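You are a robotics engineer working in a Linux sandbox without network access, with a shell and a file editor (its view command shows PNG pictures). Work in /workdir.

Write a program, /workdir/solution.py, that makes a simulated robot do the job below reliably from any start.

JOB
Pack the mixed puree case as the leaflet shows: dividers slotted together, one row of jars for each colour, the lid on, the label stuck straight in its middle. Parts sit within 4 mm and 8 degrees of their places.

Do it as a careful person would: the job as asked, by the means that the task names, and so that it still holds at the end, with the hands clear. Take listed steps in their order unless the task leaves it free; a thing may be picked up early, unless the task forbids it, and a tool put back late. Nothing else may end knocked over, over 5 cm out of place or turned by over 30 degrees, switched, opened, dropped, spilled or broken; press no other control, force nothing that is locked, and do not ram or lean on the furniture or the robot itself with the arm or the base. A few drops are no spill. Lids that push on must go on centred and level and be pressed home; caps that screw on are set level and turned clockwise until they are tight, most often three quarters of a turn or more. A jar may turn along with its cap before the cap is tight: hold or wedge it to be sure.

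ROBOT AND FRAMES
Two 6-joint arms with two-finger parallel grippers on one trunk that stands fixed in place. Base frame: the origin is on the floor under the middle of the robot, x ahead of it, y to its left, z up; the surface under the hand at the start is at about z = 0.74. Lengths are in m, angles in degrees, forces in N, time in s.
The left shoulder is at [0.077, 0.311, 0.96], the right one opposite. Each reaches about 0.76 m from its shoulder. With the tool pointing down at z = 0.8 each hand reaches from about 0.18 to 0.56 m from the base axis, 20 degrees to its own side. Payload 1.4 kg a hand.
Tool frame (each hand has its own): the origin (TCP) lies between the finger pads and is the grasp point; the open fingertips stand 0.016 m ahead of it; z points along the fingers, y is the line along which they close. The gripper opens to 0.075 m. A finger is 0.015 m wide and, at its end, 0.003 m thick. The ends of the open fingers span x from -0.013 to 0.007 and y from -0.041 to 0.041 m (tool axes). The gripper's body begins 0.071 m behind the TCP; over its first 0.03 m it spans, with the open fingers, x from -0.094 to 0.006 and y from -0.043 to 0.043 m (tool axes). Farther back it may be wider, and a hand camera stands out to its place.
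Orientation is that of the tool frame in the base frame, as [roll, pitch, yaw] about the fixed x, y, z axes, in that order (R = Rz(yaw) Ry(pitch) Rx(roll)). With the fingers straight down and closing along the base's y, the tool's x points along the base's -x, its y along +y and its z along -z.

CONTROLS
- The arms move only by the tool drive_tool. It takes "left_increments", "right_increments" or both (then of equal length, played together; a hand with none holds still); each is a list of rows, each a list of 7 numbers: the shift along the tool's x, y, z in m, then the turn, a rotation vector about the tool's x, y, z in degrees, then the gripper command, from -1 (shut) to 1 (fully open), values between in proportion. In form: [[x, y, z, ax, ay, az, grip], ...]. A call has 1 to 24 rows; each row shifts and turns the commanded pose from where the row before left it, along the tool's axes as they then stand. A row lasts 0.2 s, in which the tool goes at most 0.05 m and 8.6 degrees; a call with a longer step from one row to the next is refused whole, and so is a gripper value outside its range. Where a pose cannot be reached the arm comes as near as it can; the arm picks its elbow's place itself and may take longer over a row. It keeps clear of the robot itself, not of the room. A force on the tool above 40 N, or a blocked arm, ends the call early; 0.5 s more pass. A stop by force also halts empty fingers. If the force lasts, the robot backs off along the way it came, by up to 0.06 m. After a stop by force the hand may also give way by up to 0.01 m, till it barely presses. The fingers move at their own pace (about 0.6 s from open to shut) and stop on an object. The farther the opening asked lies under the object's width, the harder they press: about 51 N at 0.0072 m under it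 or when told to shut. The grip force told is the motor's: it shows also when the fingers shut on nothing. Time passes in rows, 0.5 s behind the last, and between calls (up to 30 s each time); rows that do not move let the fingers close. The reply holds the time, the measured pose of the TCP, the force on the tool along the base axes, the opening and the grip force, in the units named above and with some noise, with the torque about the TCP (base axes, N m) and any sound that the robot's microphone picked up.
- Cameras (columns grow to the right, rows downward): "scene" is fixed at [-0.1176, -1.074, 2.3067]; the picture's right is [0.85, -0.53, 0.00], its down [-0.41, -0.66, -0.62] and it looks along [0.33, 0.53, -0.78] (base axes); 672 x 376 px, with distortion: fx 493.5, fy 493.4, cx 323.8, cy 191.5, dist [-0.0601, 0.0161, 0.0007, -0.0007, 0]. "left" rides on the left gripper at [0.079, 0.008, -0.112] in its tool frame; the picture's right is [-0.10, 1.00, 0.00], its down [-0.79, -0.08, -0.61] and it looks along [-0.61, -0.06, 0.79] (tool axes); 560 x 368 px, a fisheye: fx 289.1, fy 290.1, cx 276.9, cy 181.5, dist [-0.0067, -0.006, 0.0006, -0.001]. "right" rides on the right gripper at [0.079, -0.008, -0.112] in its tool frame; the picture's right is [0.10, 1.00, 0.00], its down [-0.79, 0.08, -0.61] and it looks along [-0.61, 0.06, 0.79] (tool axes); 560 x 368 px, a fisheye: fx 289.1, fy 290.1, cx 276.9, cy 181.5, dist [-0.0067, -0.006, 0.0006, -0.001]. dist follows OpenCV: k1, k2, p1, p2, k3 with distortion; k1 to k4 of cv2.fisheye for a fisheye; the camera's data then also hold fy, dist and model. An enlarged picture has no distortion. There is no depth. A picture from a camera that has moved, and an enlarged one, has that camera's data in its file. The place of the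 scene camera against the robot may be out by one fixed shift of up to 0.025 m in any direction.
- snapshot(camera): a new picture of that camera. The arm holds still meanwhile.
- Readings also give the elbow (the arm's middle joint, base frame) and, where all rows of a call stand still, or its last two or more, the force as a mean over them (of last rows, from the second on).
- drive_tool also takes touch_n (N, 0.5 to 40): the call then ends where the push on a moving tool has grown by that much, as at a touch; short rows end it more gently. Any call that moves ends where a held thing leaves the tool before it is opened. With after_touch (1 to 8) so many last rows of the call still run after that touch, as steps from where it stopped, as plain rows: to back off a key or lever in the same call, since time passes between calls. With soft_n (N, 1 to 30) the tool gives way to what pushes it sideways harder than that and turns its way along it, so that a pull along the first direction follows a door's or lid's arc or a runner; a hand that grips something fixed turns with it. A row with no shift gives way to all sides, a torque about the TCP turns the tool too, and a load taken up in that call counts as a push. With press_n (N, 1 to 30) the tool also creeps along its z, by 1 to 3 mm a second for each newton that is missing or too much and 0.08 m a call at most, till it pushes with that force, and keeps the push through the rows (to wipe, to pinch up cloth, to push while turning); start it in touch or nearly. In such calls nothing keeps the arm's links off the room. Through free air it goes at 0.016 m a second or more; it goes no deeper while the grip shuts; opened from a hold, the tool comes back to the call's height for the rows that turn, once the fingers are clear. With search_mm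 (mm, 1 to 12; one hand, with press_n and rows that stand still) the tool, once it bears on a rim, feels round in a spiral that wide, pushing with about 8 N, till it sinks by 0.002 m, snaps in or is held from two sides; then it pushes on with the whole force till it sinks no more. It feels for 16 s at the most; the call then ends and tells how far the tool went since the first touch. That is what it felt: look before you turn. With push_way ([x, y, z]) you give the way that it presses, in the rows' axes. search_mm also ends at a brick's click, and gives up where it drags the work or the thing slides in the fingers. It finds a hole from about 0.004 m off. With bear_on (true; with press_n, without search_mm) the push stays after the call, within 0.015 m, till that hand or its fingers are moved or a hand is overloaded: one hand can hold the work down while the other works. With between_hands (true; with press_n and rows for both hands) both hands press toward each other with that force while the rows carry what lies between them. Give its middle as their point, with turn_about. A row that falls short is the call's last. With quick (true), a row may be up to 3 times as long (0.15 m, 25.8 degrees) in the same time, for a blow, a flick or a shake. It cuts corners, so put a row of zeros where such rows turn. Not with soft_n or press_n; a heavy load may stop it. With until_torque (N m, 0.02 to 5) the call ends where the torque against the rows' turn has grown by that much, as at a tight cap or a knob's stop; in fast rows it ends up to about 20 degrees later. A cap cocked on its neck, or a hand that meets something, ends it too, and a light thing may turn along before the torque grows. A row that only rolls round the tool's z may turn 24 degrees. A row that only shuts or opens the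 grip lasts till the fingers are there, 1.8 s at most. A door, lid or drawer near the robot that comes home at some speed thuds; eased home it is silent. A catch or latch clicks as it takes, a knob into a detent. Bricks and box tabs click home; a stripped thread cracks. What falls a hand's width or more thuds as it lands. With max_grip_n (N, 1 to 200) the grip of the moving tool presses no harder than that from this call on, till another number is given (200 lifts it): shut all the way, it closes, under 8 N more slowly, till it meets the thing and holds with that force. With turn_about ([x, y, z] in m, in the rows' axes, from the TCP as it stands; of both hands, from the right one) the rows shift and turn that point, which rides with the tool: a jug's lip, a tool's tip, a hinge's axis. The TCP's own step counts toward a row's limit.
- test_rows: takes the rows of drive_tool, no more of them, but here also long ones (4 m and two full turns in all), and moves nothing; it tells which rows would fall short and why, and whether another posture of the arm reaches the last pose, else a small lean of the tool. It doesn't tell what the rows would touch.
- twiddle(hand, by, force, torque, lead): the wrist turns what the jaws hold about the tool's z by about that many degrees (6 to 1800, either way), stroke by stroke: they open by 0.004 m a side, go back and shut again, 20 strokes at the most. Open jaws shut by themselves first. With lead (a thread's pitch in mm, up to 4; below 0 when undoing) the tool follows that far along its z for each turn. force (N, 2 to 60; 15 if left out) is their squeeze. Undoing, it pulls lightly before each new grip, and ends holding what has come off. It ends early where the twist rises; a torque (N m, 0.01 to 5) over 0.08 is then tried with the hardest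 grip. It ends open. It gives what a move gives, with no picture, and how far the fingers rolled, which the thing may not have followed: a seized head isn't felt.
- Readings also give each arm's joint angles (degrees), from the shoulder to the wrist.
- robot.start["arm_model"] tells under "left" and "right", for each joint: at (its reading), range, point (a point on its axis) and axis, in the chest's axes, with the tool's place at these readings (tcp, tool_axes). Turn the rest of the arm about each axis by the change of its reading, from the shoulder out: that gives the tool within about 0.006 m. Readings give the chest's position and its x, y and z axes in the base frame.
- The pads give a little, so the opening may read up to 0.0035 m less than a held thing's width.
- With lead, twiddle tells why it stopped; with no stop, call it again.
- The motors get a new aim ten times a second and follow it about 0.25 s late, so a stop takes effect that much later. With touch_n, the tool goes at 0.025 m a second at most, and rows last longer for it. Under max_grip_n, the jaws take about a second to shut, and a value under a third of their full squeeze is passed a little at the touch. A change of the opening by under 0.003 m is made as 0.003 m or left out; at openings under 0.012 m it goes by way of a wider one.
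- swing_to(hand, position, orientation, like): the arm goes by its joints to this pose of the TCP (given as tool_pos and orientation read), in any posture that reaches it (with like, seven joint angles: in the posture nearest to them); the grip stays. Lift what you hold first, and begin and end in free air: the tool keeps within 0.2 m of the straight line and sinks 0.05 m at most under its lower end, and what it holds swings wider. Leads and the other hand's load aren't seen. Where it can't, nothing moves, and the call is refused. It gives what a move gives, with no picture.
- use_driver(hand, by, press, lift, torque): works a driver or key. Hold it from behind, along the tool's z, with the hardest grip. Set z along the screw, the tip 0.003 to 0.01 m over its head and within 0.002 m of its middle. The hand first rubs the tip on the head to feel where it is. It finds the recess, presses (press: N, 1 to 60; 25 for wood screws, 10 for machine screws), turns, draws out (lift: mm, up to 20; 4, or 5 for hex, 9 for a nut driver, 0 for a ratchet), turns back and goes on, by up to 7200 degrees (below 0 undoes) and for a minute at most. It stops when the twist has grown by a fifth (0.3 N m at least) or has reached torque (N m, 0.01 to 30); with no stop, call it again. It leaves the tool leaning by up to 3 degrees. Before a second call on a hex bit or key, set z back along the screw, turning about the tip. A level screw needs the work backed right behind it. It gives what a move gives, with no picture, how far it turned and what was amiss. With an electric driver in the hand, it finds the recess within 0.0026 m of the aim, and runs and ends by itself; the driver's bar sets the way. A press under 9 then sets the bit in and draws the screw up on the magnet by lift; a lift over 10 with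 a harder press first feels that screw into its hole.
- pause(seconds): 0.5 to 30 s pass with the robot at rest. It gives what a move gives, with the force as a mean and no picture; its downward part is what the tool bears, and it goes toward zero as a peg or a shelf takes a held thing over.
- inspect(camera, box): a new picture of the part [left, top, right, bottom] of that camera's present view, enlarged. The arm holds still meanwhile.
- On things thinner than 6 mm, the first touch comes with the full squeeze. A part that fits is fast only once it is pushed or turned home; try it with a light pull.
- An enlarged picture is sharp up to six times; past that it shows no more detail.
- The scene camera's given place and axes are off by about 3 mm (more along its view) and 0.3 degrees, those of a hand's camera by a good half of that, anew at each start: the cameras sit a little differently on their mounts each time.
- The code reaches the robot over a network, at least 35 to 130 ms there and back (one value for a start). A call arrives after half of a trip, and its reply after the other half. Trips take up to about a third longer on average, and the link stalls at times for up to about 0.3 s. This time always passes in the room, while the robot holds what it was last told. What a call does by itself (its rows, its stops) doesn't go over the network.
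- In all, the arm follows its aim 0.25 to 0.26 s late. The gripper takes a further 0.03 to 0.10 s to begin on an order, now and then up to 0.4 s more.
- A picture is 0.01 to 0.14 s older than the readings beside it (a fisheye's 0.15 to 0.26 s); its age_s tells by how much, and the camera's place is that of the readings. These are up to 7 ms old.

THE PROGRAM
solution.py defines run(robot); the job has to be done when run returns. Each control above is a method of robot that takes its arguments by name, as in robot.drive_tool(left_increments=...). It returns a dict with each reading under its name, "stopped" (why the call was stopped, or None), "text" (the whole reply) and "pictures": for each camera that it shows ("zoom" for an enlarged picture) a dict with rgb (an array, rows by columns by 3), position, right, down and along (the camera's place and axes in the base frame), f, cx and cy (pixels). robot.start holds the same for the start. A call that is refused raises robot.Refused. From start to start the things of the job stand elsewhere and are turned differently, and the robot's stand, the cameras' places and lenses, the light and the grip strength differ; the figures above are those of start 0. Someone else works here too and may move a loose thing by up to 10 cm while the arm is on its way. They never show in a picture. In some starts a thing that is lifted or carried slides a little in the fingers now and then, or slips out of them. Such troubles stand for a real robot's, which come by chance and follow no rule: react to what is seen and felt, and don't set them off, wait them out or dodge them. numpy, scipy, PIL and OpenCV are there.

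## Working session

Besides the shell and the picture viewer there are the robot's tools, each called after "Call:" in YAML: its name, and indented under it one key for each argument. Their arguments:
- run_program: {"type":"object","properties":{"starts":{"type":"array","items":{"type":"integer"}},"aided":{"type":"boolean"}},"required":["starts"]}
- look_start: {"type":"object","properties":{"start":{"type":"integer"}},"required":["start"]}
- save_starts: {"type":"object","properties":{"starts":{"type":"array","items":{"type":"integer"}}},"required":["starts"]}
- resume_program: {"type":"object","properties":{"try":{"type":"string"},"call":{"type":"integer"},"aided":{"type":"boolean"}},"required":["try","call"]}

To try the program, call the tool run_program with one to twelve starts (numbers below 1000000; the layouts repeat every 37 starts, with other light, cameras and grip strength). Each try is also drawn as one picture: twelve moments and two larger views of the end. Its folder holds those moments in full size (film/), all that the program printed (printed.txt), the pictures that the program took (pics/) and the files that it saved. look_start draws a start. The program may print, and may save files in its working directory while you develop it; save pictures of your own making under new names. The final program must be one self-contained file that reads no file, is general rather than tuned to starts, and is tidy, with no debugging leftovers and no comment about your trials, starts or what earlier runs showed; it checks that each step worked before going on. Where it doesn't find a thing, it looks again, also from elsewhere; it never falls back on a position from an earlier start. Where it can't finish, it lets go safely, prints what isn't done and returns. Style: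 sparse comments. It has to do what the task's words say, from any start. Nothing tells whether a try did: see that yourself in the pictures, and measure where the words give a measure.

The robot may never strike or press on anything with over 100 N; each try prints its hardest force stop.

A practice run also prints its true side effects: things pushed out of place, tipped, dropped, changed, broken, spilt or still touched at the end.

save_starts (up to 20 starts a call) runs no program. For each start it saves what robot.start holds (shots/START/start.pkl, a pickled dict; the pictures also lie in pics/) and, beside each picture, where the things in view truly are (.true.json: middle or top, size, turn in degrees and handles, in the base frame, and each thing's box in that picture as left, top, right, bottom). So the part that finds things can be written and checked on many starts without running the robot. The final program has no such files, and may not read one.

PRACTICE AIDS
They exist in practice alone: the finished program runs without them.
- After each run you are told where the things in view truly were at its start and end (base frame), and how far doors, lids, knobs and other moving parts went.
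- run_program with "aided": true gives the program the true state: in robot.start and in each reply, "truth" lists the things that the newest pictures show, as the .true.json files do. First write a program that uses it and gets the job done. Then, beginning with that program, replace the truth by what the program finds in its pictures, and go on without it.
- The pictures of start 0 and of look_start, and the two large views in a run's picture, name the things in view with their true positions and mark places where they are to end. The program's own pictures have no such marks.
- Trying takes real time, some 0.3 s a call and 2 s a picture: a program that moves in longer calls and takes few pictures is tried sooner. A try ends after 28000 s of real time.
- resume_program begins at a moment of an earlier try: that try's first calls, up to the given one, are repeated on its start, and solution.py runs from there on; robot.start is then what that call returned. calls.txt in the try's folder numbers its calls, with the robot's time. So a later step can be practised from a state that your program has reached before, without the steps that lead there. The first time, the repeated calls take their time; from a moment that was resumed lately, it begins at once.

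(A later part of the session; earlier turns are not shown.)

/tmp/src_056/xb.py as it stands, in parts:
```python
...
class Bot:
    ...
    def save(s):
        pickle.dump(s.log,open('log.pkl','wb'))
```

```bash
cd /workdir; grep -n -v -E "drive_tool|snapshot" runs/091_start194/calls.txt | cut -c1-200; ls runs/091_start194/pics/*.png | sed 's/.*\///' | sort -n | awk -F_ '$1>700' | tr '\n' ' '; echo; cat src/job.py
```

```text
1:1 0.8 s swing_to
8:8 10.7 s swing_to
918:918 1372.4 s swing_to
969:969 1486.0 s swing_to
723_left.png 726_left.png 728_left.png 730_left.png 734_left.png 738_left.png 768_left.png 771_left.png 773_left.png 775_left.png 777_left.png 781_left.png 820_left.png 823_left.png 825_left.png 827_left.png 830_left.png 834_left.png 867_left.png 872_right.png 874_right.png 876_right.png 879_right.png 883_right.png 911_right.png 915_left.png 917_left.png 919_left.png 924_left.png 927_left.png 952_left.png 956_right.png 958_right.png 962_right.png 977_left.png 982_left.png 984_left.png 994_right.png 1004_right.png 1015_right.png 1019_left.png 1021_left.png 1025_left.png 1036_left.png 1038_left.png 1040_left.png 1042_left.png 1044_left.png 1048_left.png 1050_left.png 1052_left.png 1054_left.png 1058_left.png 1060_left.png 1062_left.png 1064_left.png 1066_left.png 1069_left.png 1071_left.png 1073_left.png 1075_left.png 1079_left.png 1081_left.png 1083_left.png 1086_left.png 1088_left.png 1091_left.png 1093_left.png 1095_left.png 1097_left.png 1101_left.png 1103_left.png 1105_left.png 1107_left.png 1109_left.png 1112_left.png 1114_left.png 1116_left.png 1118_left.png 1122_left.png 1125_left.png 1127_left.png 1129_left.png 1131_left.png 1134_left.png 1136_left.png 1138_left.png 1140_left.png 1144_left.png 1146_left.png 1148_left.png 1150_left.png 1152_left.png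 1155_left.png 1157_left.png 1159_left.png 1161_left.png 


class Job(Righting):
    def get_clear(self):
        for arm in sorted(self.arms.values(), key=lambda arm: arm.tool()[2, 3], reverse=self.troubles % 3 < 2):
            self.withdraw(arm)
            self.park(arm)

    def look_again(self):
        free = [arm for arm in (self.right, self.left) if not arm.held]
        close, wide = [], []
        for arm in free:
            arm.fingers(.075)
            self.cal.loosen('case', .004, .03)
            close += self.circle(arm, self.case, [(0, 33, .26), (20, 25, .24)])
            if len(free) == 2:
                wide += self.tour(arm, WIDE + MORE[:2] if self.troubles < 3 else WIDE + MORE)
            self.park(arm)
        if wide:
            self.count_cells(close)
            self.count_jars(close + wide)
            self.find_strays(close + wide)

    def take_stock(self):
        """Look at whatever is unknown or may have changed, and make room for the work."""
        if self.troubles:
            self.get_clear()
        if self.lid_on:
            return
        if self.surveyed:
            self.look_again()
        else:
            self.survey()
        if self.right.held is self.lid:
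            if self.troubles < 4 and self.workable(self.where(self.case), [], .03, 50):
                return
            self.return_lid()
        busy = self.left.held or self.right.held
        if not (self.strays or busy and self.troubles in (3, 5)):
            self.arrange()
        if not (self.strays or busy):
            self.unblock()

    def undone(self):
        parts = [thing.name for thing in self.strips + self.jars if thing not in self.packed]
        return parts + ['lid'] * (not self.closed) + ['label'] * (not self.stuck)

    def next_step(self):
        if any(isinstance(arm.held, Jar) for arm in self.arms.values()):
            return self.unload_jar
        if self.strays and not self.right.held:
            return self.right_jar
        if any(strip not in self.packed for strip in self.strips):
            return self.pack_strip
        if any(jar not in self.packed for jar in self.jars):
            return self.pack_jar
        return self.stick_label if self.closed else self.close_case

    def attempt(self, step):
        """Run a step; gives what went wrong, if anything."""
        try:
            step()
        except (RuntimeError, ValueError, LookupError, TypeError, cv2.error, self.robot.Refused) as why:
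            LOG('note', 'trouble', str(why) if isinstance(why, Trouble) else traceback.format_exc())
            return str(why) or 'an unforeseen fault'
        return None

    def work(self):
        """Take the steps in their order; after trouble, take stock and go on. Gives the reason for giving up."""
        why, fewest = not self.surveyed, 99
        for _ in range(90):
            LOG('state', self)
            why = why and self.attempt(self.take_stock) or self.attempt(self.next_step())
            if self.stuck:
                return None
            if why:
                self.troubles += 1
            elif len(self.undone()) < fewest:
                self.troubles, self.tried, fewest = 0, [], len(self.undone())
            if self.troubles > 6:
                return why
        return 'the work does not get on'

    def finish(self):
        """Set down what is held, and take both hands away."""
        for troubles in range(3):
            self.troubles = troubles
            self.attempt(self.get_clear)
            for arm in self.arms.values():
                if arm.held:
                    self.attempt(lambda: self.put_back(arm))
            if not (self.attempt(self.get_clear) or self.left.held or self.right.held):
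                return


def run(robot):
    job = Job(robot)
    LOG('job', job)
    why = job.work()
    job.finish()
    if why:
        print(f'Not done: {", ".join(job.undone())}. Gave up because {why}.')
```

View /workdir/runs/091_start194/film.png

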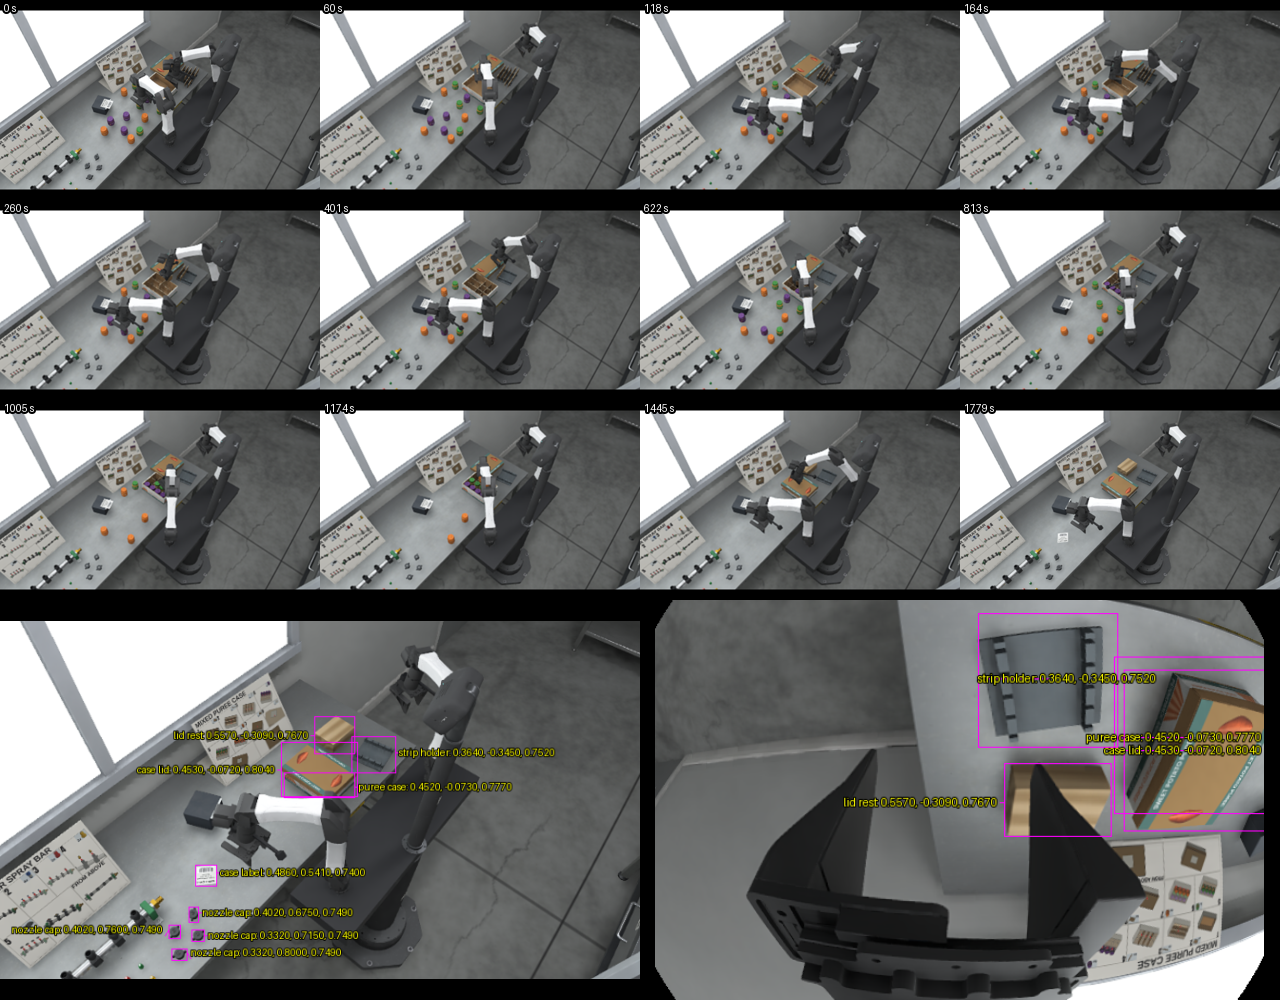

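```bash
cd /workdir; sed -n 895,1012p runs/091_start194/calls.txt | tr '\n' ';' ; python - <<'E'
from PIL import Image, ImageDraw
n="911_right 915_left 917_left 919_left 924_left 927_left 952_left 956_right 958_right 962_right 977_left 982_left 984_left 994_right 1004_right 1015_right 1019_left 1021_left".split()
W,H=420,276
S=Image.new('RGB',(W*4,H*5))
for i,k in enumerate(n):
    im=Image.open(f'runs/091_start194/pics/{k}.png').resize((W,H)); ImageDraw.Draw(im).text((5,5),k,fill='yellow'); S.paste(im,(i%4*W,i//4*H))
S.save('/tmp/s194.png')
E
cat src/arm.py
```

```text
895 1329.5 s drive_tool;896 1329.7 s snapshot;897 1332.4 s drive_tool;898 1332.5 s snapshot;899 1334.3 s drive_tool;900 1339.8 s drive_tool;901 1341.9 s drive_tool;902 1342.0 s snapshot;903 1344.1 s drive_tool;904 1345.2 s drive_tool;905 1346.2 s drive_tool;906 1347.3 s drive_tool;907 1349.9 s drive_tool;908 1351.0 s drive_tool;909 1353.5 s drive_tool;910 1355.5 s drive_tool;911 1357.7 s drive_tool;912 1360.4 s drive_tool;913 1361.6 s drive_tool;914 1364.7 s drive_tool;915 1366.0 s drive_tool;916 1371.4 s drive_tool;917 1371.5 s snapshot;918 1372.4 s swing_to;919 1378.1 s drive_tool;920 1381.1 s drive_tool;921 1381.2 s snapshot;922 1384.9 s drive_tool;923 1385.1 s snapshot;924 1388.3 s drive_tool;925 1390.2 s drive_tool;926 1392.0 s drive_tool;927 1393.5 s drive_tool;928 1396.1 s drive_tool;929 1400.8 s drive_tool;930 1402.0 s drive_tool;931 1407.5 s drive_tool;932 1408.7 s drive_tool;933 1408.9 s snapshot;934 1414.5 s drive_tool;935 1417.2 s drive_tool;936 1418.8 s drive_tool;937 1423.5 s drive_tool;938 1425.2 s drive_tool;939 1426.8 s drive_tool;940 1428.7 s drive_tool;941 1429.7 s drive_tool;942 1432.4 s drive_tool;943 1432.5 s snapshot;944 1438.0 s drive_tool;945 1440.6 s drive_tool;946 1442.1 s drive_tool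;947 1445.2 s drive_tool;948 1446.8 s drive_tool;949 1448.5 s drive_tool;950 1450.0 s drive_tool;951 1451.0 s drive_tool;952 1453.5 s drive_tool;953 1453.6 s snapshot;954 1457.7 s drive_tool;955 1458.8 s drive_tool;956 1462.8 s drive_tool;957 1463.0 s snapshot;958 1466.3 s drive_tool;959 1466.4 s snapshot;960 1468.1 s drive_tool;961 1473.6 s drive_tool;962 1476.4 s drive_tool;963 1476.6 s snapshot;964 1478.5 s drive_tool;965 1479.6 s drive_tool;966 1482.2 s drive_tool;967 1483.3 s drive_tool;968 1485.1 s drive_tool;969 1486.0 s swing_to;970 1491.5 s drive_tool;971 1492.9 s drive_tool;972 1494.4 s drive_tool;973 1498.4 s drive_tool;974 1498.6 s snapshot;975 1502.9 s drive_tool;976 1503.0 s snapshot;977 1506.2 s drive_tool;978 1506.3 s snapshot;979 1509.8 s drive_tool;980 1509.9 s snapshot;981 1515.2 s drive_tool;982 1515.3 s snapshot;983 1520.9 s drive_tool;984 1522.8 s drive_tool;985 1523.0 s snapshot;986 1527.8 s drive_tool;987 1527.9 s snapshot;988 1532.2 s drive_tool;989 1532.3 s snapshot;990 1537.8 s drive_tool;991 1537.9 s snapshot;992 1541.3 s drive_tool;993 1542.3 s drive_tool;994 1546.4 s drive_tool;995 1546.6 s snapshot;996 1550.9 s drive_tool;997 1551.0 s snapshot;998 1554.0 s drive_tool;999 1554.2 s snapshot;1000 1557.6 s drive_tool;1001 1557.7 s snapshot;1002 1563.0 s drive_tool;1003 1563.1 s snapshot;1004 1568.8 s drive_tool;1005 1570.7 s drive_tool;1006 1570.8 s snapshot;1007 1575.4 s drive_tool;1008 1575.6 s snapshot;1009 1579.8 s drive_tool;1010 1579.9 s snapshot;1011 1585.3 s drive_tool;1012 1585.5 s snapshot;

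class Trouble(RuntimeError):
    pass


class Caught(Trouble):
    pass


def reading(reply, hand):
    return pose(reply[hand + '_tool_pos'], Rot.from_euler('xyz', reply[hand + '_orientation'], degrees=True).as_matrix())


def shortfall(reply):
    """Why a call did not get to its end; the joints' usual lag doesn't count."""
    lags = re.findall(r'short by ([\d.]+) m and ([\d.]+) degrees', reply['text'])
    if 'would meet' in reply['text'] or any(float(way) > .015 or float(turn) > 8 for way, turn in lags):
        return 'a pose is out of reach'
    return reply['stopped']


def difference(A, B):
    """The nudge that takes pose A to pose B."""
    M = inv(A) @ B
    return np.r_[M[:3, 3], rotvec(M[:3, :3])]


def between(A, B, s):
    return nudge(A, s * difference(A, B))


def shifted(T, d):
    return pose(T[:3, 3] + d, T[:3, :3])


def mount_errors(hand, err):
    base = pose([.06, .3 * SIDE[hand], .96])
    return nudge(base, err[:6]) @ inv(base), nudge(pose(), err[12:])


def true_tool(hand, q, err):
    """The tool's pose with the errors of stand, joints and hand mount."""
    stand, flange = mount_errors(hand, err)
    return stand @ fk(hand, q + err[6:12]) @ flange


def torques(hand, q, load, own=1):
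    """What the weights of a load and of the arm itself ask of each joint."""
    origins, axes, T = chain(hand, q)
    masses = ((origins[2], 1.1 * own, 2), (origins[3], .72 * own, 3), (origins[4], .62 * own, 4),
              (apply(T, [-.03, 0, -.09]), .7 * own, 6), (T[:3, 3], load, 6))
    return sum(9.81 * mass * np.cross(axes, P - origins)[:, 2] * (np.arange(6) < n) for P, mass, n in masses)


class Arm:
    PLAY = np.radians([.15, .08, .02, .03, .11, .09])
    GIVE = np.radians([0, .06, .02, .35, .3, 0])
    DEAD = np.radians([.03, .05, .05, .08, .08, .15])
    STIFF = np.array([80., 80, 80, 35, 35, 35])

    def __init__(self, robot, hand):
        self.robot, self.hand = robot, hand
        self.friction = np.radians([.35, 1.1, .65, .62, .62, .6])
        self.bias = np.radians([0, 0, -.4, .2, 0, 0])
        self.correct(np.zeros(18))
        self.cmd = reading(robot.start, hand)
        self.mount = inv(self.cmd) @ View(robot.start['pictures'][hand]).told
        self.q = ik(hand, self.cmd)[0]
        self.play = np.zeros(6)
        self.way = np.zeros(6)
        self.opening = robot.start[hand + '_opening']
        self.grip, self.synced = 1., False
        self.held = self.in_hand = self.came = self.first = self.partner = None

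    def correct(self, err):
        self.err, self.undo = err, [inv(T) for T in mount_errors(self.hand, err)]

    def load(self):
        return self.held.weight if self.held else 0

    def flex(self, q):
        return -self.GIVE * torques(self.hand, q, self.load())

    def link(self):
        return self.q + self.play + self.flex(self.q)

    def tool(self):
        return true_tool(self.hand, self.link(), self.err)

    def solve(self, T):
        """Link angles that truly put the tool at T, and the room left to the limits."""
        return ik(self.hand, self.undo[0] @ T @ self.undo[1], self.err[6:12])

    def sag(self, q):
        return torques(self.hand, q, self.load(), 0) / self.STIFF

    def take(self, reply):
        q = ik(self.hand, reading(reply, self.hand))[0]
        self.q, self.play = q, np.clip(self.play - (q - self.q), -self.PLAY, self.PLAY)
        self.opening = reply[self.hand + '_opening']

    def send(self, poses, still=1, **options):
        rows, at = [], self.cmd
        for T in poses:
            d = difference(at, T)
            n = int(max(np.linalg.norm(d[:3]) / .049, np.linalg.norm(d[3:]) / .148)) + 1
            for k in range(n):
                step = difference(between(at, T, k / n), between(at, T, (k + 1) / n))
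                rows.append([*map(float, step[:3]), *map(float, np.degrees(step[3:])), self.grip])
            at = T
        rows += [[0.] * 6 + [self.grip]] * still
        for k in range(0, len(rows), 24):
            reply = self.robot.drive_tool(**{self.hand + '_increments': rows[k:k + 24]}, **options)
            why = shortfall(reply)
            self.synced &= 'out of reach' not in reply['text']
            LOG('text', [line for line in reply['text'].splitlines() if re.search('reach|sound|hear|stopped|thud|click', line)])
            loose = self.held and 'left the tool' in str(why)
            if loose:
                reply = self.robot.drive_tool(**{self.hand + '_increments': [[0.] * 6 + [self.grip]] * 8})
                why = f'the {self.held.name} came loose'
                LOG('note', 'loose', self.held.name, reply[self.hand + '_opening'])
            if self.held and (reply[self.hand + '_opening'] < .5 * self.held.width or loose and not self.held.width):
                LOG('note', 'lost', self.held.name, why)
                why, self.held = f'the {self.held.name} slipped out', None
            if why:
                self.take(reply)
                self.cmd, self.synced = reading(reply, self.hand), False
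                self.way[:] = 0
                LOG('stopped', self.hand, why)
                raise Trouble(why)
        self.cmd = at
        self.partner.take(reply)
        return reply

    def sync(self):
        """Make the commanded pose known again; needs free air."""
        T = fk(self.hand, self.q)
        angles = Rot.from_matrix(T[:3, :3]).as_euler('xyz', degrees=True)
        try:
            reply = self.robot.swing_to(hand=self.hand, position=T[:3, 3].tolist(), orientation=angles.tolist())
        except self.robot.Refused:
            return
        self.take(reply)
        self.cmd, self.synced = T, True
        self.way[:] = 0

    def relax(self):
        """Stop pushing against whatever holds the hand back."""
        self.take(self.send([fk(self.hand, self.q + self.bias + self.sag(self.q))]))
        self.way[:] = 0

    def follow(self, path, still=1):
        """Run through link angles, leading each joint by its friction and play."""
        q, play, way = self.q.copy(), self.play.copy(), self.way.copy()
        lead = ik(self.hand, self.cmd)[0] - q - self.sag(q)
        poses, turned = [], np.array([q, play])
        for link in path:
            link = link - self.flex(link)
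            e = link - q - play
            go = abs(e) > self.DEAD
            sign = np.sign(e)
            care = np.where((sign != way) & (len(path) == 1), .75, 1)
            lead = np.where(go, self.bias + sign * self.friction * care, lead)
            if not poses and len(path) > 1 and (go & (sign != way)).any():
                poses.append(fk(self.hand, q + lead + self.sag(q)))
            turned = np.where(go & (sign != way), [q, play], turned)
            play = np.where(go, -sign * self.PLAY, play)
            q = np.where(go, link - play, q)
            way = np.where(go, sign, way)
            poses.append(fk(self.hand, np.clip(q + lead + self.sag(q), LO + .005, HI - .005)))
        far = abs(q - self.q).max() > .08
        reply = self.send(poses, still)
        self.q, self.play = turned
        self.take(reply)
        self.way = way
        short = (q - self.q) * go * (care == 1)
        if abs(short).max() > .1:
            self.synced = False
        short = np.clip(short, -.012, .012) * .6 if far else np.clip(short, -.006, .006) * .3
        self.bias += short
        self.friction = np.clip(self.friction + .2 * short * way, .003, .028)

    def miss(self, T, point=(0, 0, 0)):
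        """How far a point of the tool is from where pose T has it, and the turn between them."""
        now = self.tool()
        return apply(T, point) - apply(now, point), np.linalg.norm(difference(now, T)[3:])

    def settle(self, T, tol=.001, point=(0, 0, 0), tries=6):
        for _ in range(tries):
            d, turn = self.miss(T, point)
            if np.linalg.norm(d * [1, 1, .5]) < tol and turn < 10 * tol:
                return True
            self.follow(self.links([T]))
        return False

    def sink(self, goal, start, end, point, step=.003):
        """Go down along goal(height) in small, corrected steps; gives the height where the hand stays."""
        height, idle, waits = start, 0, 0
        d = self.miss(goal(height), point)[0]
        while idle < 3 and height - d[2] > end + .001:
            last = height - d[2]
            waits = waits + 1 if np.hypot(*d[:2]) > .0015 and waits < 2 and d[2] > -.003 else 0
            height = max(min(height - step * (not waits), last), last - .006, end - .002)
            self.follow(self.links([goal(height)]))
            d = self.miss(goal(height), point)[0]
            idle = idle + 1 if height - d[2] > last - .001 and d[2] < -.002 else 0
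            LOG('sink', '%.1f' % ((height - d[2]) * 1e3), d * 1e3)
        return height - d[2]

    def through(self, stops, pace=.02, still=1):
        """Go along straight lines, by about the pace in each row."""
        poses = []
        for A, B in zip([self.tool()] + stops, stops):
            d = difference(A, B)
            n = int(max(np.linalg.norm(d[:3]) / pace, np.linalg.norm(d[3:]) / min(.1, 6 * pace))) + 1
            poses += [between(A, B, (k + 1) / n) for k in range(n)]
        self.follow(self.links(poses), still)

    def line(self, T, pace=.02, still=1):
        self.through([T], pace, still)

    def links(self, poses):
        solved = [self.solve(T) for T in poses]
        if min(room for _, room in solved) < -.1:
            raise Trouble('a pose is out of reach')
        return [q for q, _ in solved]

    def fingers(self, width, force=None, rows=2):
        self.grip = float(np.clip(2 * width / .075 - 1, -1, 1))
        self.take(self.send([], rows, **({'max_grip_n': force} if force else {})))
        return self.opening
```

View /tmp/s194.png

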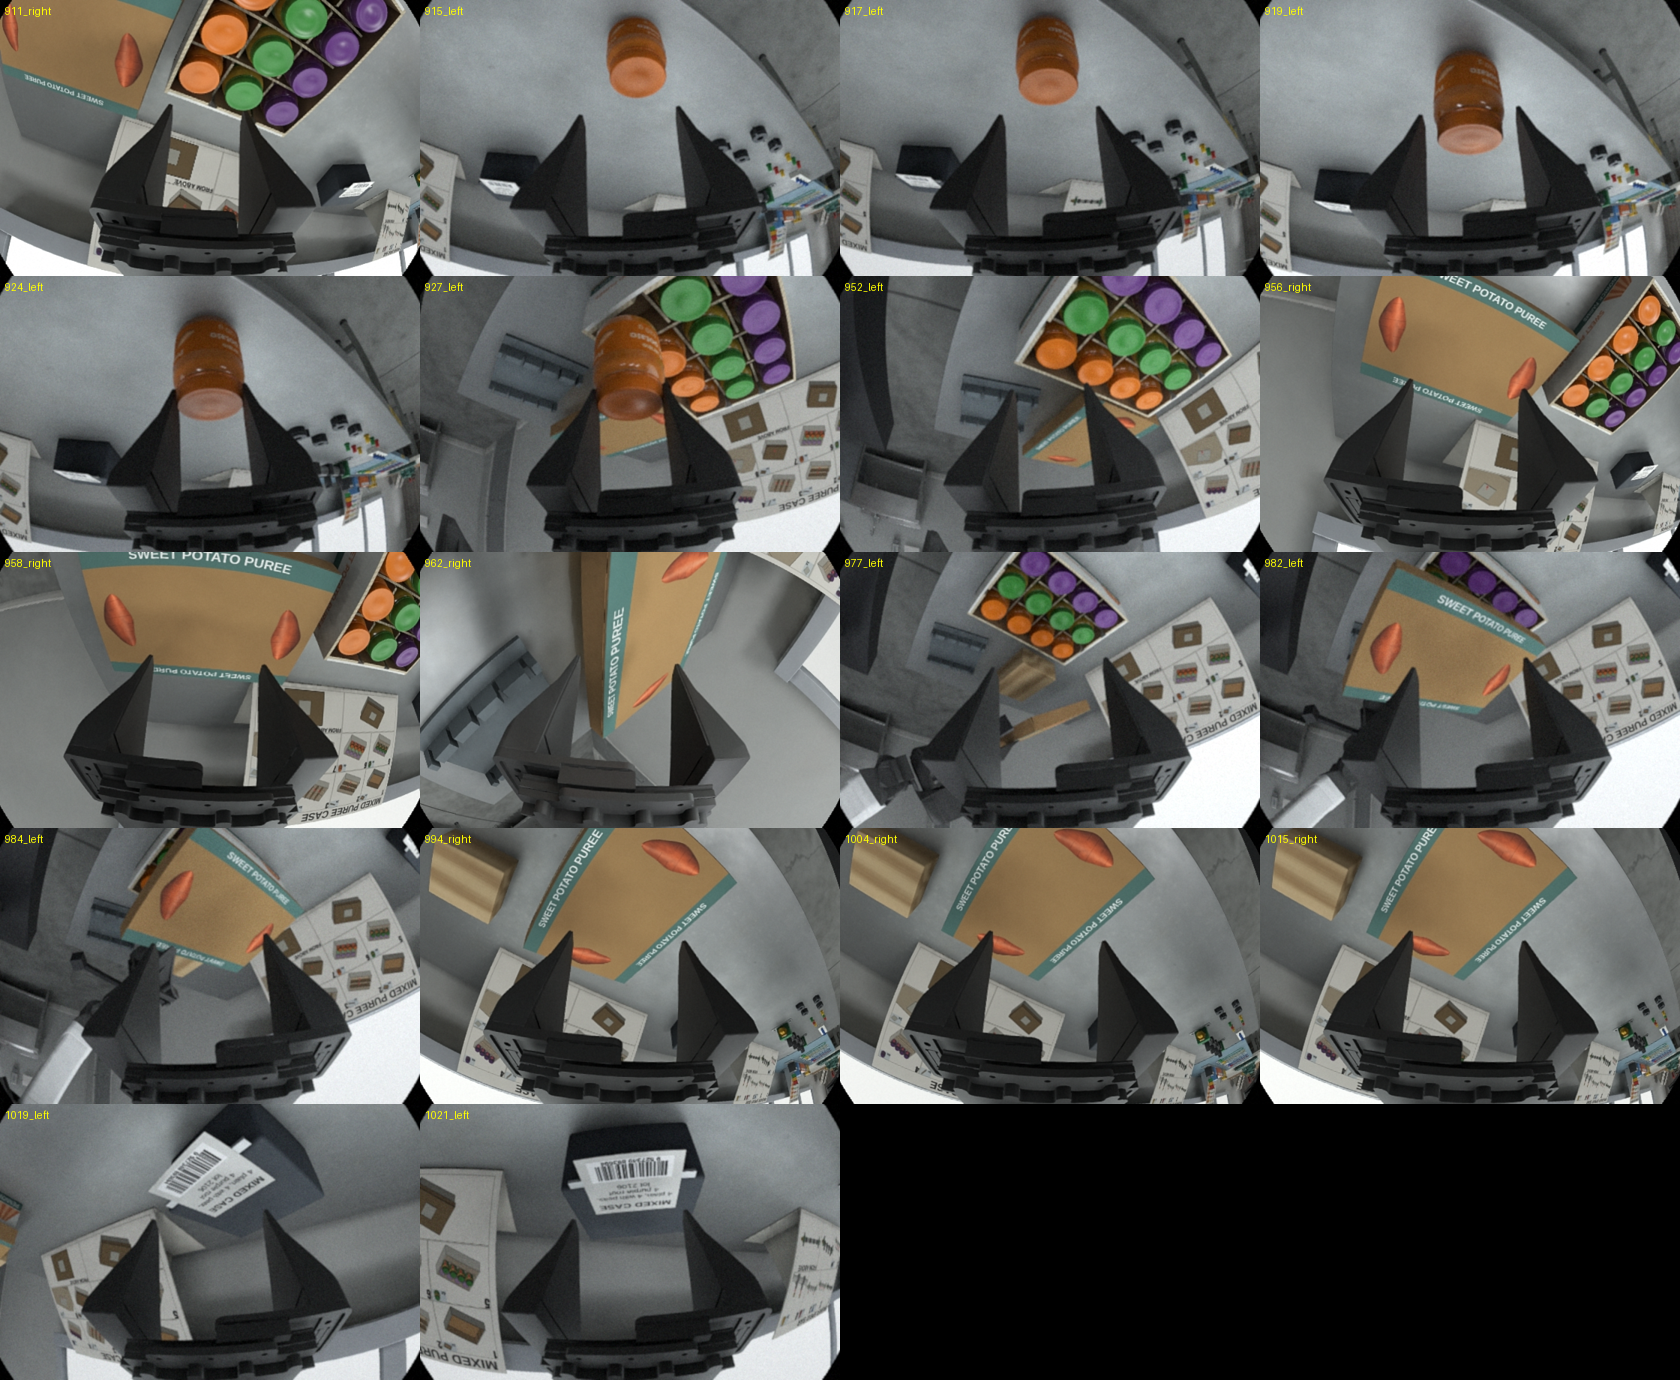

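```bash
cd /workdir; python - <<'E'
from PIL import Image, ImageDraw
n="1021_left 1025_left 1036_left 1038_left".split()
W,H=840,552
S=Image.new('RGB',(W*2,H*2))
for i,k in enumerate(n):
    im=Image.open(f'runs/091_start194/pics/{k}.png').resize((W,H)); ImageDraw.Draw(im).text((5,5),k,fill='yellow'); S.paste(im,(i%2*W,i//2*H))
S.save('/tmp/s194b.png')
E
ls runs/091_start194/film; cat src/bench.py; cat tools/res.sh tools/b.sh
```

```text
00_0s.png
01_60s.png
02_118s.png
03_164s.png
04_260s.png
05_401s.png
06_622s.png
07_813s.png
08_1005s.png
09_1174s.png
10_1445s.png
11_1779s.png


D = np.radians
HALF_TURN = pose(R=rz(np.pi))
ROUGH = np.diag([.007, .007, .01, .04, .04, .05]) ** 2
TRUNK = [(pose(), block(-.3, .05, -.1, .1, 0, 1.6)), (pose(), block(-.3, .164, -.46, .46, 0, .86))]
BODY = Room(TRUNK, [], [])
VIEWS = sorted((abs(dl) / 20 + abs(dt) / 40 + abs(dd) / .06 + (22 - off) / 12, dl, dt, dd, off) for dl in range(-25, 50, 5)
               for dt in range(-120, 121, 15) for dd in (0, -.04, .04, .08, .14, .2) for off in (22, 12))
WIDE = [(.28, .45, 1., 8, 8), (.44, .32, .99, 5, 10), (.28, .14, 1., -12, 8)]
MORE = [(.42, .46, .98, -45, 15), (.42, .12, .98, 35, 15), (.54, .3, .98, -15, 22),
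        (.36, .3, 1., 50, 12), (.36, .3, 1., -50, 12)]


def yaw_of(T):
    return np.arctan2(T[1, 0], T[0, 0])


def radial(hand, P):
    return np.arctan2(P[1] - .3 * SIDE[hand], P[0] - .06)


def reach(P, hands=SIDE):
    """How far a point is from the nearest of some shoulders."""
    return min(np.hypot(P[0] - .06, P[1] - .3 * SIDE[hand]) for hand in hands)


def raised(T, by):
    return shifted(T, [0, 0, by])


def pivoted(in_hand, turn):
    """A held thing's pose after a turn between the pads."""
    return PAD @ pose(R=ry(turn * np.sign(in_hand[1, 1]))) @ inv(PAD) @ in_hand


def joint_path(hand, stops):
    path = []
    for p, q in zip(stops, stops[1:]):
        far = np.linalg.norm(fk(hand, q)[:3, 3] - fk(hand, p)[:3, 3])
        n = int(max(abs(q - p).max() / .09, far / .03)) + 2
        s = np.arange(1, n + 1) / n
        path += [p + (q - p) * k for k in .5 * s + .5 * s * s * (3 - 2 * s)]


class Bench:
    """Knows where things are, and moves the arms among them."""

    def __init__(self, robot):
        self.robot = robot
        self.arms = {hand: Arm(robot, hand) for hand in SIDE}
        self.left, self.right = self.arms['left'], self.arms['right']
        self.left.partner, self.right.partner = self.right, self.left
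        self.cal = Calibration(self.arms)
        self.strips = [Strip(i) for i in range(5)]
        self.case, self.rack, self.lid, self.label = Case(), Rack(self.strips), Lid(), Label()
        self.jars, self.standing, self.packed, self.strays, self.margin = [], [], {}, {}, .06
        self.surveyed = self.arranged = self.lid_on = self.closed = self.stuck = False
        self.troubles, self.tried = 0, []

    def where(self, thing):
        if thing in self.packed:
            return self.where(self.case) @ self.packed[thing]
        if thing in self.strays:
            return self.strays[thing]
        if thing is self.case and self.closed:
            return raised(self.where(self.lid), TABLE - self.lid.z)
        if thing in self.rack.strips:
            return self.where(self.rack) @ thing.in_rack
        return self.cal.place(thing.name)

    def stand(self, thing, T, spread=.008):
        self.cal.put(thing.name, pose([*T[:2, 3], thing.z], T[:3, :3]), spread, height=thing.lift)
        if thing not in self.standing:
            self.standing.append(thing)

    def room(self, arm, skip=(), alone=False, coming=()):
        """What is in a hand's way; with the other arm, also at its coming poses, unless alone."""
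        things = self.standing + list(self.packed) + (self.rack.strips if self.rack in self.standing else [])
        things = [(t, self.where(t)) for t in things if t not in skip]
        blocks = [(T, s) for t, T in things if not isinstance(t, Jar) for s in t.solids]
        if 'label' in self.cal.slots:
            blocks.append((self.cal.place('label'), DISPENSER))
        blocks += TRUNK + [(T, t.hull) for t, T in self.strays.items() if t not in skip]
        other = arm.partner
        postures = [] if alone else [other.link()] + [other.solve(T)[0] for T in coming]
        balls = [ball for q in postures for ball in (*thinned(self.balls(other, q)), *arm_balls(other.hand, q))]
        return Room(blocks, [T[:3, 3] for t, T in things if isinstance(t, Jar)], balls)

    def balls(self, arm, q):
        own = hand_balls(arm.hand, round(arm.opening * 1000))
        if arm.held:
            own = np.r_[own, carry(arm.in_hand, outline_balls(arm.held.solids))]
        return carry(true_tool(arm.hand, q, arm.err), own)

    def gap(self, arm, room, q):
        balls = self.balls(arm, q)
        return min(room.gap(np.r_[balls, arm_balls(arm.hand, q)]), shoulder_gap(arm.hand, balls))

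    def leeway(self, arm, room, T, opening):
        balls = carry(T, hand_balls(arm.hand, round(opening * 1000)))
        return min(room.gap(balls), shoulder_gap(arm.hand, balls))

    def fits(self, arm, room, T, opening, margin):
        return self.leeway(arm, room, T, opening) > margin

    def allows(self, arm, room, T, opening, margin):
        if not (self.reaches(arm, T) and self.fits(arm, room, T, opening, margin)):
            return False
        return room.gap(arm_balls(arm.hand, arm.solve(T)[0])) > margin

    def reaches(self, arm, T, rise=0., margin=None):
        margin = margin or self.margin
        return arm.solve(T)[1] > margin and (not rise or arm.solve(raised(T, rise))[1] > margin)

    def tight(self):
        """A copy that plans up to the joints' limits."""
        trial = copy(self)
        trial.margin = .005
        return trial

    def choose(self, plans):
        """The cheapest plan without its cost; after repeated trouble, one of the next."""
        return sorted(plans, key=lambda plan: plan[0])[min(self.troubles // 2 * 2, len(plans) - 1)][1:]

    def take(self, arm, thing):
        T = inv(arm.tool()) @ self.where(thing)
        if isinstance(thing, Jar):
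            T[1, 3] -= apply(T, [0, 0, .062])[1]
        arm.held, arm.in_hand, arm.first = thing, T, (self.picture(arm), T)

    def measure_held(self, shot):
        arm = shot.arm
        T = arm.held.held(arm.first[0], shot, arm.first[1])
        if T is not None:
            arm.in_hand = T
        return T is not None

    def line_up(self, arm):
        """Measure the held thing and the case in one picture; else the other hand looks for the case."""
        shot, other = self.picture(arm), arm.partner
        self.measure_held(shot)
        spread = self.cal.P.copy()
        self.cal.loosen('case')
        if not self.check(shot, self.case, .6):
            self.cal.P = spread
            seen = self.check(self.look(other, self.where(self.case)[:3, 3] + [0, 0, .06], .3, 0, 40), self.case, .45)
            self.park(other)
            if not seen:
                raise Trouble('the case is not where it was')
        return shot

    def feel_down(self, arm, goal, heights, point, offsets, step=.004):
        """Lower goal(height, offset) from the first height past the second to the third; gives the offset that went in."""
        start, past, end = heights
        for k, offset in enumerate(offsets):
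            arm.line(goal(start, offset), .004)
            arm.settle(goal(start, offset), .001, point, 3 * (k > 0))
            learnt = arm.bias.copy(), arm.friction.copy()
            now = arm.sink(lambda height: goal(height, offset), start, end, point, step)
            if now < past:
                return offset
            arm.bias, arm.friction = learnt
            LOG('note', 'caught', arm.held.name, now, np.multiply(offset, 1e3))
            start = now + .007
            arm.line(goal(start, offset), .003)
        raise Caught(f'the {arm.held.name} is caught on its way')

    def let_go(self, arm, opening):
        arm.held = None
        arm.fingers(opening, rows=3)

    def put_back(self, arm):
        """Set the held thing down by the way it came."""
        free, *way = arm.came
        self.travel(arm, way[-1])
        arm.through(way[::-1], .005)
        self.let_go(arm, arm.opening + .016)
        arm.line(free, .006)

    def touches(self, arms, points, depth):
        """The ways in which a hand reaches some points with its fingertips, the steepest first."""
        for turn, tilt, arm in product((0, 30, -30, 60, -60, 90, -90), (16, 24, 32, 40, 48, 56), arms):
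            R = aim(radial(arm.hand, np.mean(points, 0)) + D(turn), D(tilt))
            poses = [pose(P, R) @ inv(TOE) for P in points]
            if all(self.reaches(arm, raised(T, -depth), depth + .04) for T in poses):
                yield arm, poses

    def press(self, points, depth, drag=(0, 0, 0)):
        """Press on some points with shut fingers."""
        arm, poses = next(self.touches((self.right, self.left), points, depth), (None, None))
        if arm is None:
            raise Trouble('no hand reaches the place to press on')
        self.park(arm.partner)
        arm.fingers(0, 20)
        self.travel(arm, raised(poses[0], .03))
        for T in poses:
            arm.line(raised(T, .008), .008)
            arm.through([raised(T, -depth), shifted(raised(T, -depth), drag)], .003, 3)
            LOG('press', arm.miss(T, TOE[:3, 3])[0] * 1e3)
            arm.line(raised(arm.tool(), .01), .004)
        arm.line(raised(arm.tool(), .03), .008)
        arm.fingers(.075)

    def poise(self, arm, points, depth, room):
        """Hold shut fingers just over the first of some points that they get to; gives the pose that bears down there."""
        ways = [T for P in points for _, (T,) in self.touches([arm], [P], depth)]
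        T = next((T for margin in (.012, .002) for T in ways if self.allows(arm, room, T, 0, margin)), None)
        LOG('note', 'pin', T)
        if T is None:
            return arm.tool()
        arm.fingers(0, 20)
        self.travel(arm, raised(T, .03))
        arm.line(raised(T, .008), .008)
        arm.settle(raised(T, .006), .0015, TOE[:3, 3], 3)
        return raised(T, -depth)

    def travel(self, arm, T):
        """Go to a pose by the joints, round whatever is in the way."""
        if not arm.synced:
            arm.sync()
        (b, space), a, A = arm.solve(T), arm.link(), arm.tool()
        if space < -.05:
            raise Trouble('a pose is out of reach')
        room = self.room(arm)
        need = min(.02, self.gap(arm, room, a) - .002, self.gap(arm, room, b) - .002)
        yaw = (a[0] + b[0]) / 2
        hub = pose([.06 + .34 * np.cos(yaw), .3 * SIDE[arm.hand] + .34 * np.sin(yaw), .98], aim(yaw, .4))
        straight = [pose(A[:3, 3] + s * (T - A)[:3, 3], between(A, T, s)[:3, :3]) for s in np.arange(1, 7) / 7]

        def routes():
            for rise, middle in product((0, .04, .08, .12), ([], [hub], straight)):
                vias = [raised(P, rise) for P in [A][:rise > 0] + middle + [T][:rise > 0]]
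                yield joint_path(arm.hand, [a] + [q for q, space in map(arm.solve, vias) if space > 0] + [b])
            rng = np.random.default_rng(0)
            for _ in range(150):
                bow = np.sin(np.linspace(0, np.pi, len(best) + 1))[1:, None] ** rng.uniform(.6, 1.5) * rng.normal(0, .12, 6)
                yield np.clip(best + bow, np.minimum(LO + .05, best), np.maximum(np.minimum(HI - .05, FOLDED), best))
        best, widest = None, -1
        for path in routes():
            gap = min(self.gap(arm, room, q) for q in path)
            if gap > widest:
                best, widest = path, gap
            if widest >= need:
                break
        if widest < min(need, .004) - .002:
            raise Trouble('there is no free way for the arm')
        arm.follow(best, still=2)

    def post(self, arm, x, y, z, heading, tilt):
        side = SIDE[arm.hand]
        return pose([x, y * side, z], aim(D(heading) * side, D(tilt)))

    def park(self, arm):
        T = arm.came[-1] if arm.held in (self.lid, self.label) else self.post(arm, *WIDE[0])
        if np.linalg.norm(arm.tool()[:3, 3] - T[:3, 3]) > .03:
            self.travel(arm, T)

    def withdraw(self, arm):
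        """Lift a hand straight up until it is clear of everything."""
        for _ in range(6):
            T = raised(arm.tool(), .025)
            if self.gap(arm, self.room(arm, alone=True), arm.link()) > .02 or not self.reaches(arm, T):
                return
            room = self.room(arm)
            if ball_gap(thinned(self.balls(arm, arm.solve(T)[0])), room.balls) < .02:
                return
            arm.line(T, .008)

    def picture(self, arm):
        return Shot(self.robot.snapshot(camera=arm.hand)['pictures'][arm.hand], arm)

    def viewpoints(self, arm, P, dist, turn, lean, coming=()):
        """Free poses that show a point from about that distance, side and slant, the best first, with their costs."""
        room = self.room(arm, coming=coming)
        for cost, dl, dt, dd, off in VIEWS:
            heading, slant = radial(arm.hand, P) + D(turn + dt), D(lean + dl)
            R = aim(heading, slant - D(off))
            eye = P - (dist + dd) * aim(heading, slant)[:, 2]
            T = pose(eye - R @ arm.mount[:3, 3], R)
            high = slant < D(63) and min(T[2, 3], eye[2] - .01) > .855
            if high and self.allows(arm, room, T, .075, .022) and room.shows(eye, P):
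                yield cost, T

    def viewpoint(self, *view):
        for _, T in self.viewpoints(*view):
            return T
        raise Trouble('there is nowhere to look from')

    def look(self, arm, P, dist=.24, turn=0, lean=30):
        self.travel(arm, self.viewpoint(arm, np.asarray(P), dist, turn, lean))
        return self.picture(arm)

    def check(self, shot, thing, share=None, cover=None):
        """Whether the picture shows a standing thing where it should be; refines all that is known."""
        T, cov = self.cal.expect(shot, thing.name)
        fit = fit_thing(shot, thing, T, 2 * cov, self.room(shot.arm, [thing], True) if isinstance(thing, Jar) else cover)
        ok = bool(fit) and fit['share'] > (share or thing.least) and fit['odd'] < thing.odd
        LOG('check', shot.hand, thing.name, fit)
        if ok:
            self.cal.learn(shot, thing.name, fit)
        return ok

    def spot(self, thing, shots):
        """Find a thing anew in some pictures; at first only round where it has stood."""
        known = thing.name in self.cal.slots
        near = self.where(thing)[:2, 3] if known and self.troubles < 2 else None
        found = [(v, T, shot) for shot in shots for v, T in search(shot, thing.level, thing.pattern, D(thing.yaws), near)]
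        fits = []
        for value, T, shot in sorted(found, key=lambda f: -f[0])[:7]:
            T = pose([*T[:2, 3], thing.z], T[:3, :3])
            if known and T[:3, 0] @ self.where(thing)[:3, 0] < 0:
                T = T @ HALF_TURN
            fit = fit_thing(shot, thing, inv(shot.camera()) @ T, ROUGH) if value > thing.likely else None
            LOG('spot', shot.hand, thing.name, fit, value, T)
            if fit and fit['share'] > thing.share:
                fits.append((fit['share'] + value / 2, T, shot, fit))
        if fits:
            _, T, shot, fit = max(fits, key=lambda f: f[0])
            self.stand(thing, T, .03)
            if np.linalg.norm(fit['T'][:3, 3]) < thing.near:
                self.cal.learn(shot, thing.name, fit)
        return bool(fits)

    def seek(self, arm, thing, shots):
        """Find a thing in the given pictures, else from other places."""
        if self.spot(thing, shots):
            return
        for view in WIDE + MORE:
            self.travel(arm, self.post(arm, *view))
            if self.spot(thing, [self.picture(arm)]):
                return
        raise Trouble(f'the {thing.name} is not to be seen')

    def confirm(self, arm, thing, shot, cover=None):
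        if not self.check(shot, thing, None, cover):
            self.cal.loosen(thing.name, .007, .05, 2 * thing.lift)
            if not self.check(shot, thing, thing.share, cover):
                self.seek(arm, thing, [shot])

    def last_look(self, arm, thing, share):
        """The pose of a thing, as seen by the hand that is about to grasp it."""
        shot = self.picture(arm)
        if not self.check(shot, thing, share):
            self.cal.loosen(thing.name, .004, .02, 2 * thing.lift)
            if not self.check(shot, thing, max(share, .55)):
                raise Trouble(f'the {thing.name} is not where it was')
        return self.where(thing)

    def tour(self, arm, views):
        shots = []
        for view in views:
            self.travel(arm, self.post(arm, *view))
            shots.append(self.picture(arm))
        return shots

    def circle(self, arm, thing, views):
        shots = []
        for turn, lean, dist in views:
            shots.append(self.look(arm, [*self.where(thing)[:2, 3], thing.level], dist, turn, lean))
            self.confirm(arm, thing, shots[-1])
        return shots

    def cover(self, arm):
        """The held thing, as something that may hide others."""
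        return Room([(arm.tool() @ arm.in_hand, solid) for solid in arm.held.solids], [], [])

    def outlook(self, eye, T, thing, coming):
        """How well a hand at T would see a thing, and what the other hand holds in its coming poses; 0 to 1."""
        arm, camera, own = eye.partner, T @ eye.mount, carry(T, hand_balls(eye.hand, 75))

        def share(thing, W, balls):
            seat = apply(inv(W), camera[:3, 3])
            return in_view(camera, apply(W, thing.edges(seat)[::2, :3]), balls).mean() * min(1, thing.facing(seat) / .45)
        other = hand_balls(arm.hand, round(arm.opening * 1000))
        held = min(share(arm.held, P @ arm.in_hand, np.r_[own, carry(P, other), arm_balls(arm.hand, arm.solve(P)[0])])
                   for P in coming)
        return held * min(1, share(thing, self.where(thing), own) / .6)

    def stand_by(self, eye, thing, point, view, coming):
        """Confirm a thing's place from where the other hand's coming work at a point of it can be watched, if it can."""
        eye.fingers(.075)
        self.cal.loosen(thing.name)
        dist, turn, lean = view
        for _ in range(3):
            W, poses, best = self.where(thing), coming(), (-9, None)
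            for cost, T in self.viewpoints(eye, apply(W, point), dist, turn + (0, 45, -45)[self.troubles % 3], lean, poses):
                if 1 - cost / 15 < best[0]:
                    break
                best = max(best, (self.outlook(eye, T, thing, poses) - cost / 15, T), key=lambda way: way[0])
            if best[1] is None:
                return False
            LOG('outlook', self.outlook(eye, best[1], thing, poses), best[0])
            self.travel(eye, best[1])
            self.confirm(eye, thing, self.picture(eye), self.cover(eye.partner))
            if max(np.linalg.norm(difference(A, B)[:3]) for A, B in ((W, self.where(thing)), (best[1], eye.tool()))) < .012:
                break
        return True

    def watch(self, arm, shot, model, spread, slipped, favour=0):
        """Measure from the other hand how a hand holds its thing, as known or in some slipped poses; whether that worked."""
        fits = [fit_thing(shot, model, inv(shot.camera()) @ arm.tool() @ T, seen_from(T, spread))
                for T in (arm.in_hand, *slipped)]
        fit = max(filter(None, fits), key=lambda fit: fit['count'] - fit['odd'] / 2 + favour * (fit is fits[0]), default=None)
        LOG('watch', arm.held.name, fit)
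        if fit and fit['share'] > .5:
            arm.in_hand = inv(arm.tool()) @ shot.camera() @ fit['T']
            return True
        return False

    def count_jars(self, shots):
        """List the jars that stand on the table."""
        self.standing = [t for t in self.standing if not isinstance(t, Jar)]
        for colour in Jar.HUES:
            free = [jar for jar in self.jars if jar.colour == colour and jar not in self.packed]
            for value, p in find_jars(shots, colour):
                covered = any((abs(apply(inv(self.where(t)), [*p, 0])[:2]) < [.125, .095]).all()
                              for t in (self.lid, self.case) if t in self.standing)
                if free and value > .55 and not covered:
                    self.stand(free[0], pose([*p, TABLE]))
                    near = sorted(shots, key=lambda s: np.linalg.norm(s.camera()[:2, 3] - p))
                    if sum(self.check(shot, free[0], .62) for shot in near) > (value < .75):
                        free.pop(0)
                    else:
                        self.standing.remove(free[0])
        return all(jar in self.standing or jar in self.packed for jar in self.jars)

    def survey(self):
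        left, right = self.left, self.right
        self.jars = [Jar(colour, i) for colour in Jar.HUES for i in range(4)]
        seen_left = self.tour(left, WIDE[::-1])
        wide = self.tour(right, WIDE)
        left.mount, right.mount = true_mount(seen_left), true_mount(wide)
        self.seek(right, self.case, wide)
        close = self.circle(right, self.case, [(0, 28, .26), (55, 28, .24), (-50, 28, .24), (0, 48, .22), (15, 20, .19)])
        for shot in wide:
            self.check(shot, self.case)
        self.seek(right, self.rack, wide)
        close += self.circle(right, self.rack, [(0, 30, .22)])
        self.seek(right, self.lid, wide + close[-1:])
        self.park(right)
        seen_left += self.circle(left, self.case, [(0, 45, .28), (-40, 45, .28), (35, 35, .26)])
        for shot in seen_left[:3]:
            self.check(shot, self.case)
        seen_left += self.tour(left, MORE[:2])
        self.seek(left, self.label, seen_left)
        seen_left += self.circle(left, self.label, [(0, 35, .18)])
        shots = wide + close + seen_left
        if not self.count_jars(shots):
            shots += self.tour(left, MORE[2:])
            self.count_jars(shots)
        self.park(left)
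        C = self.where(self.case)
        self.far_side = np.sign(C[0, 1] + .3 * C[1, 1])
        self.ground = np.array([self.where(t)[:2, 3] for t in self.standing])
        self.surveyed = True
#!/bin/bash
# res.sh RUN CALL [python statements] : solution.py resumes from that saved state
cat > /workdir/src/xr.py <<EOF


def run(robot):
    global JOB
    job = JOB = load_state(robot, '/workdir/runs/$1/state_$2.pkl')
    CALLS[0] = $2
    job.troubles, job.surveyed = 0, True
    ${3:-print(job.work())}
    job.finish()
EOF
/workdir/tools/b.sh xt xr
cd /workdir; tools/build.sh kin view track shot arm world find models room stray bench strips jars lid label shift right job "$@" dbg && python3 tools/mock.py
```

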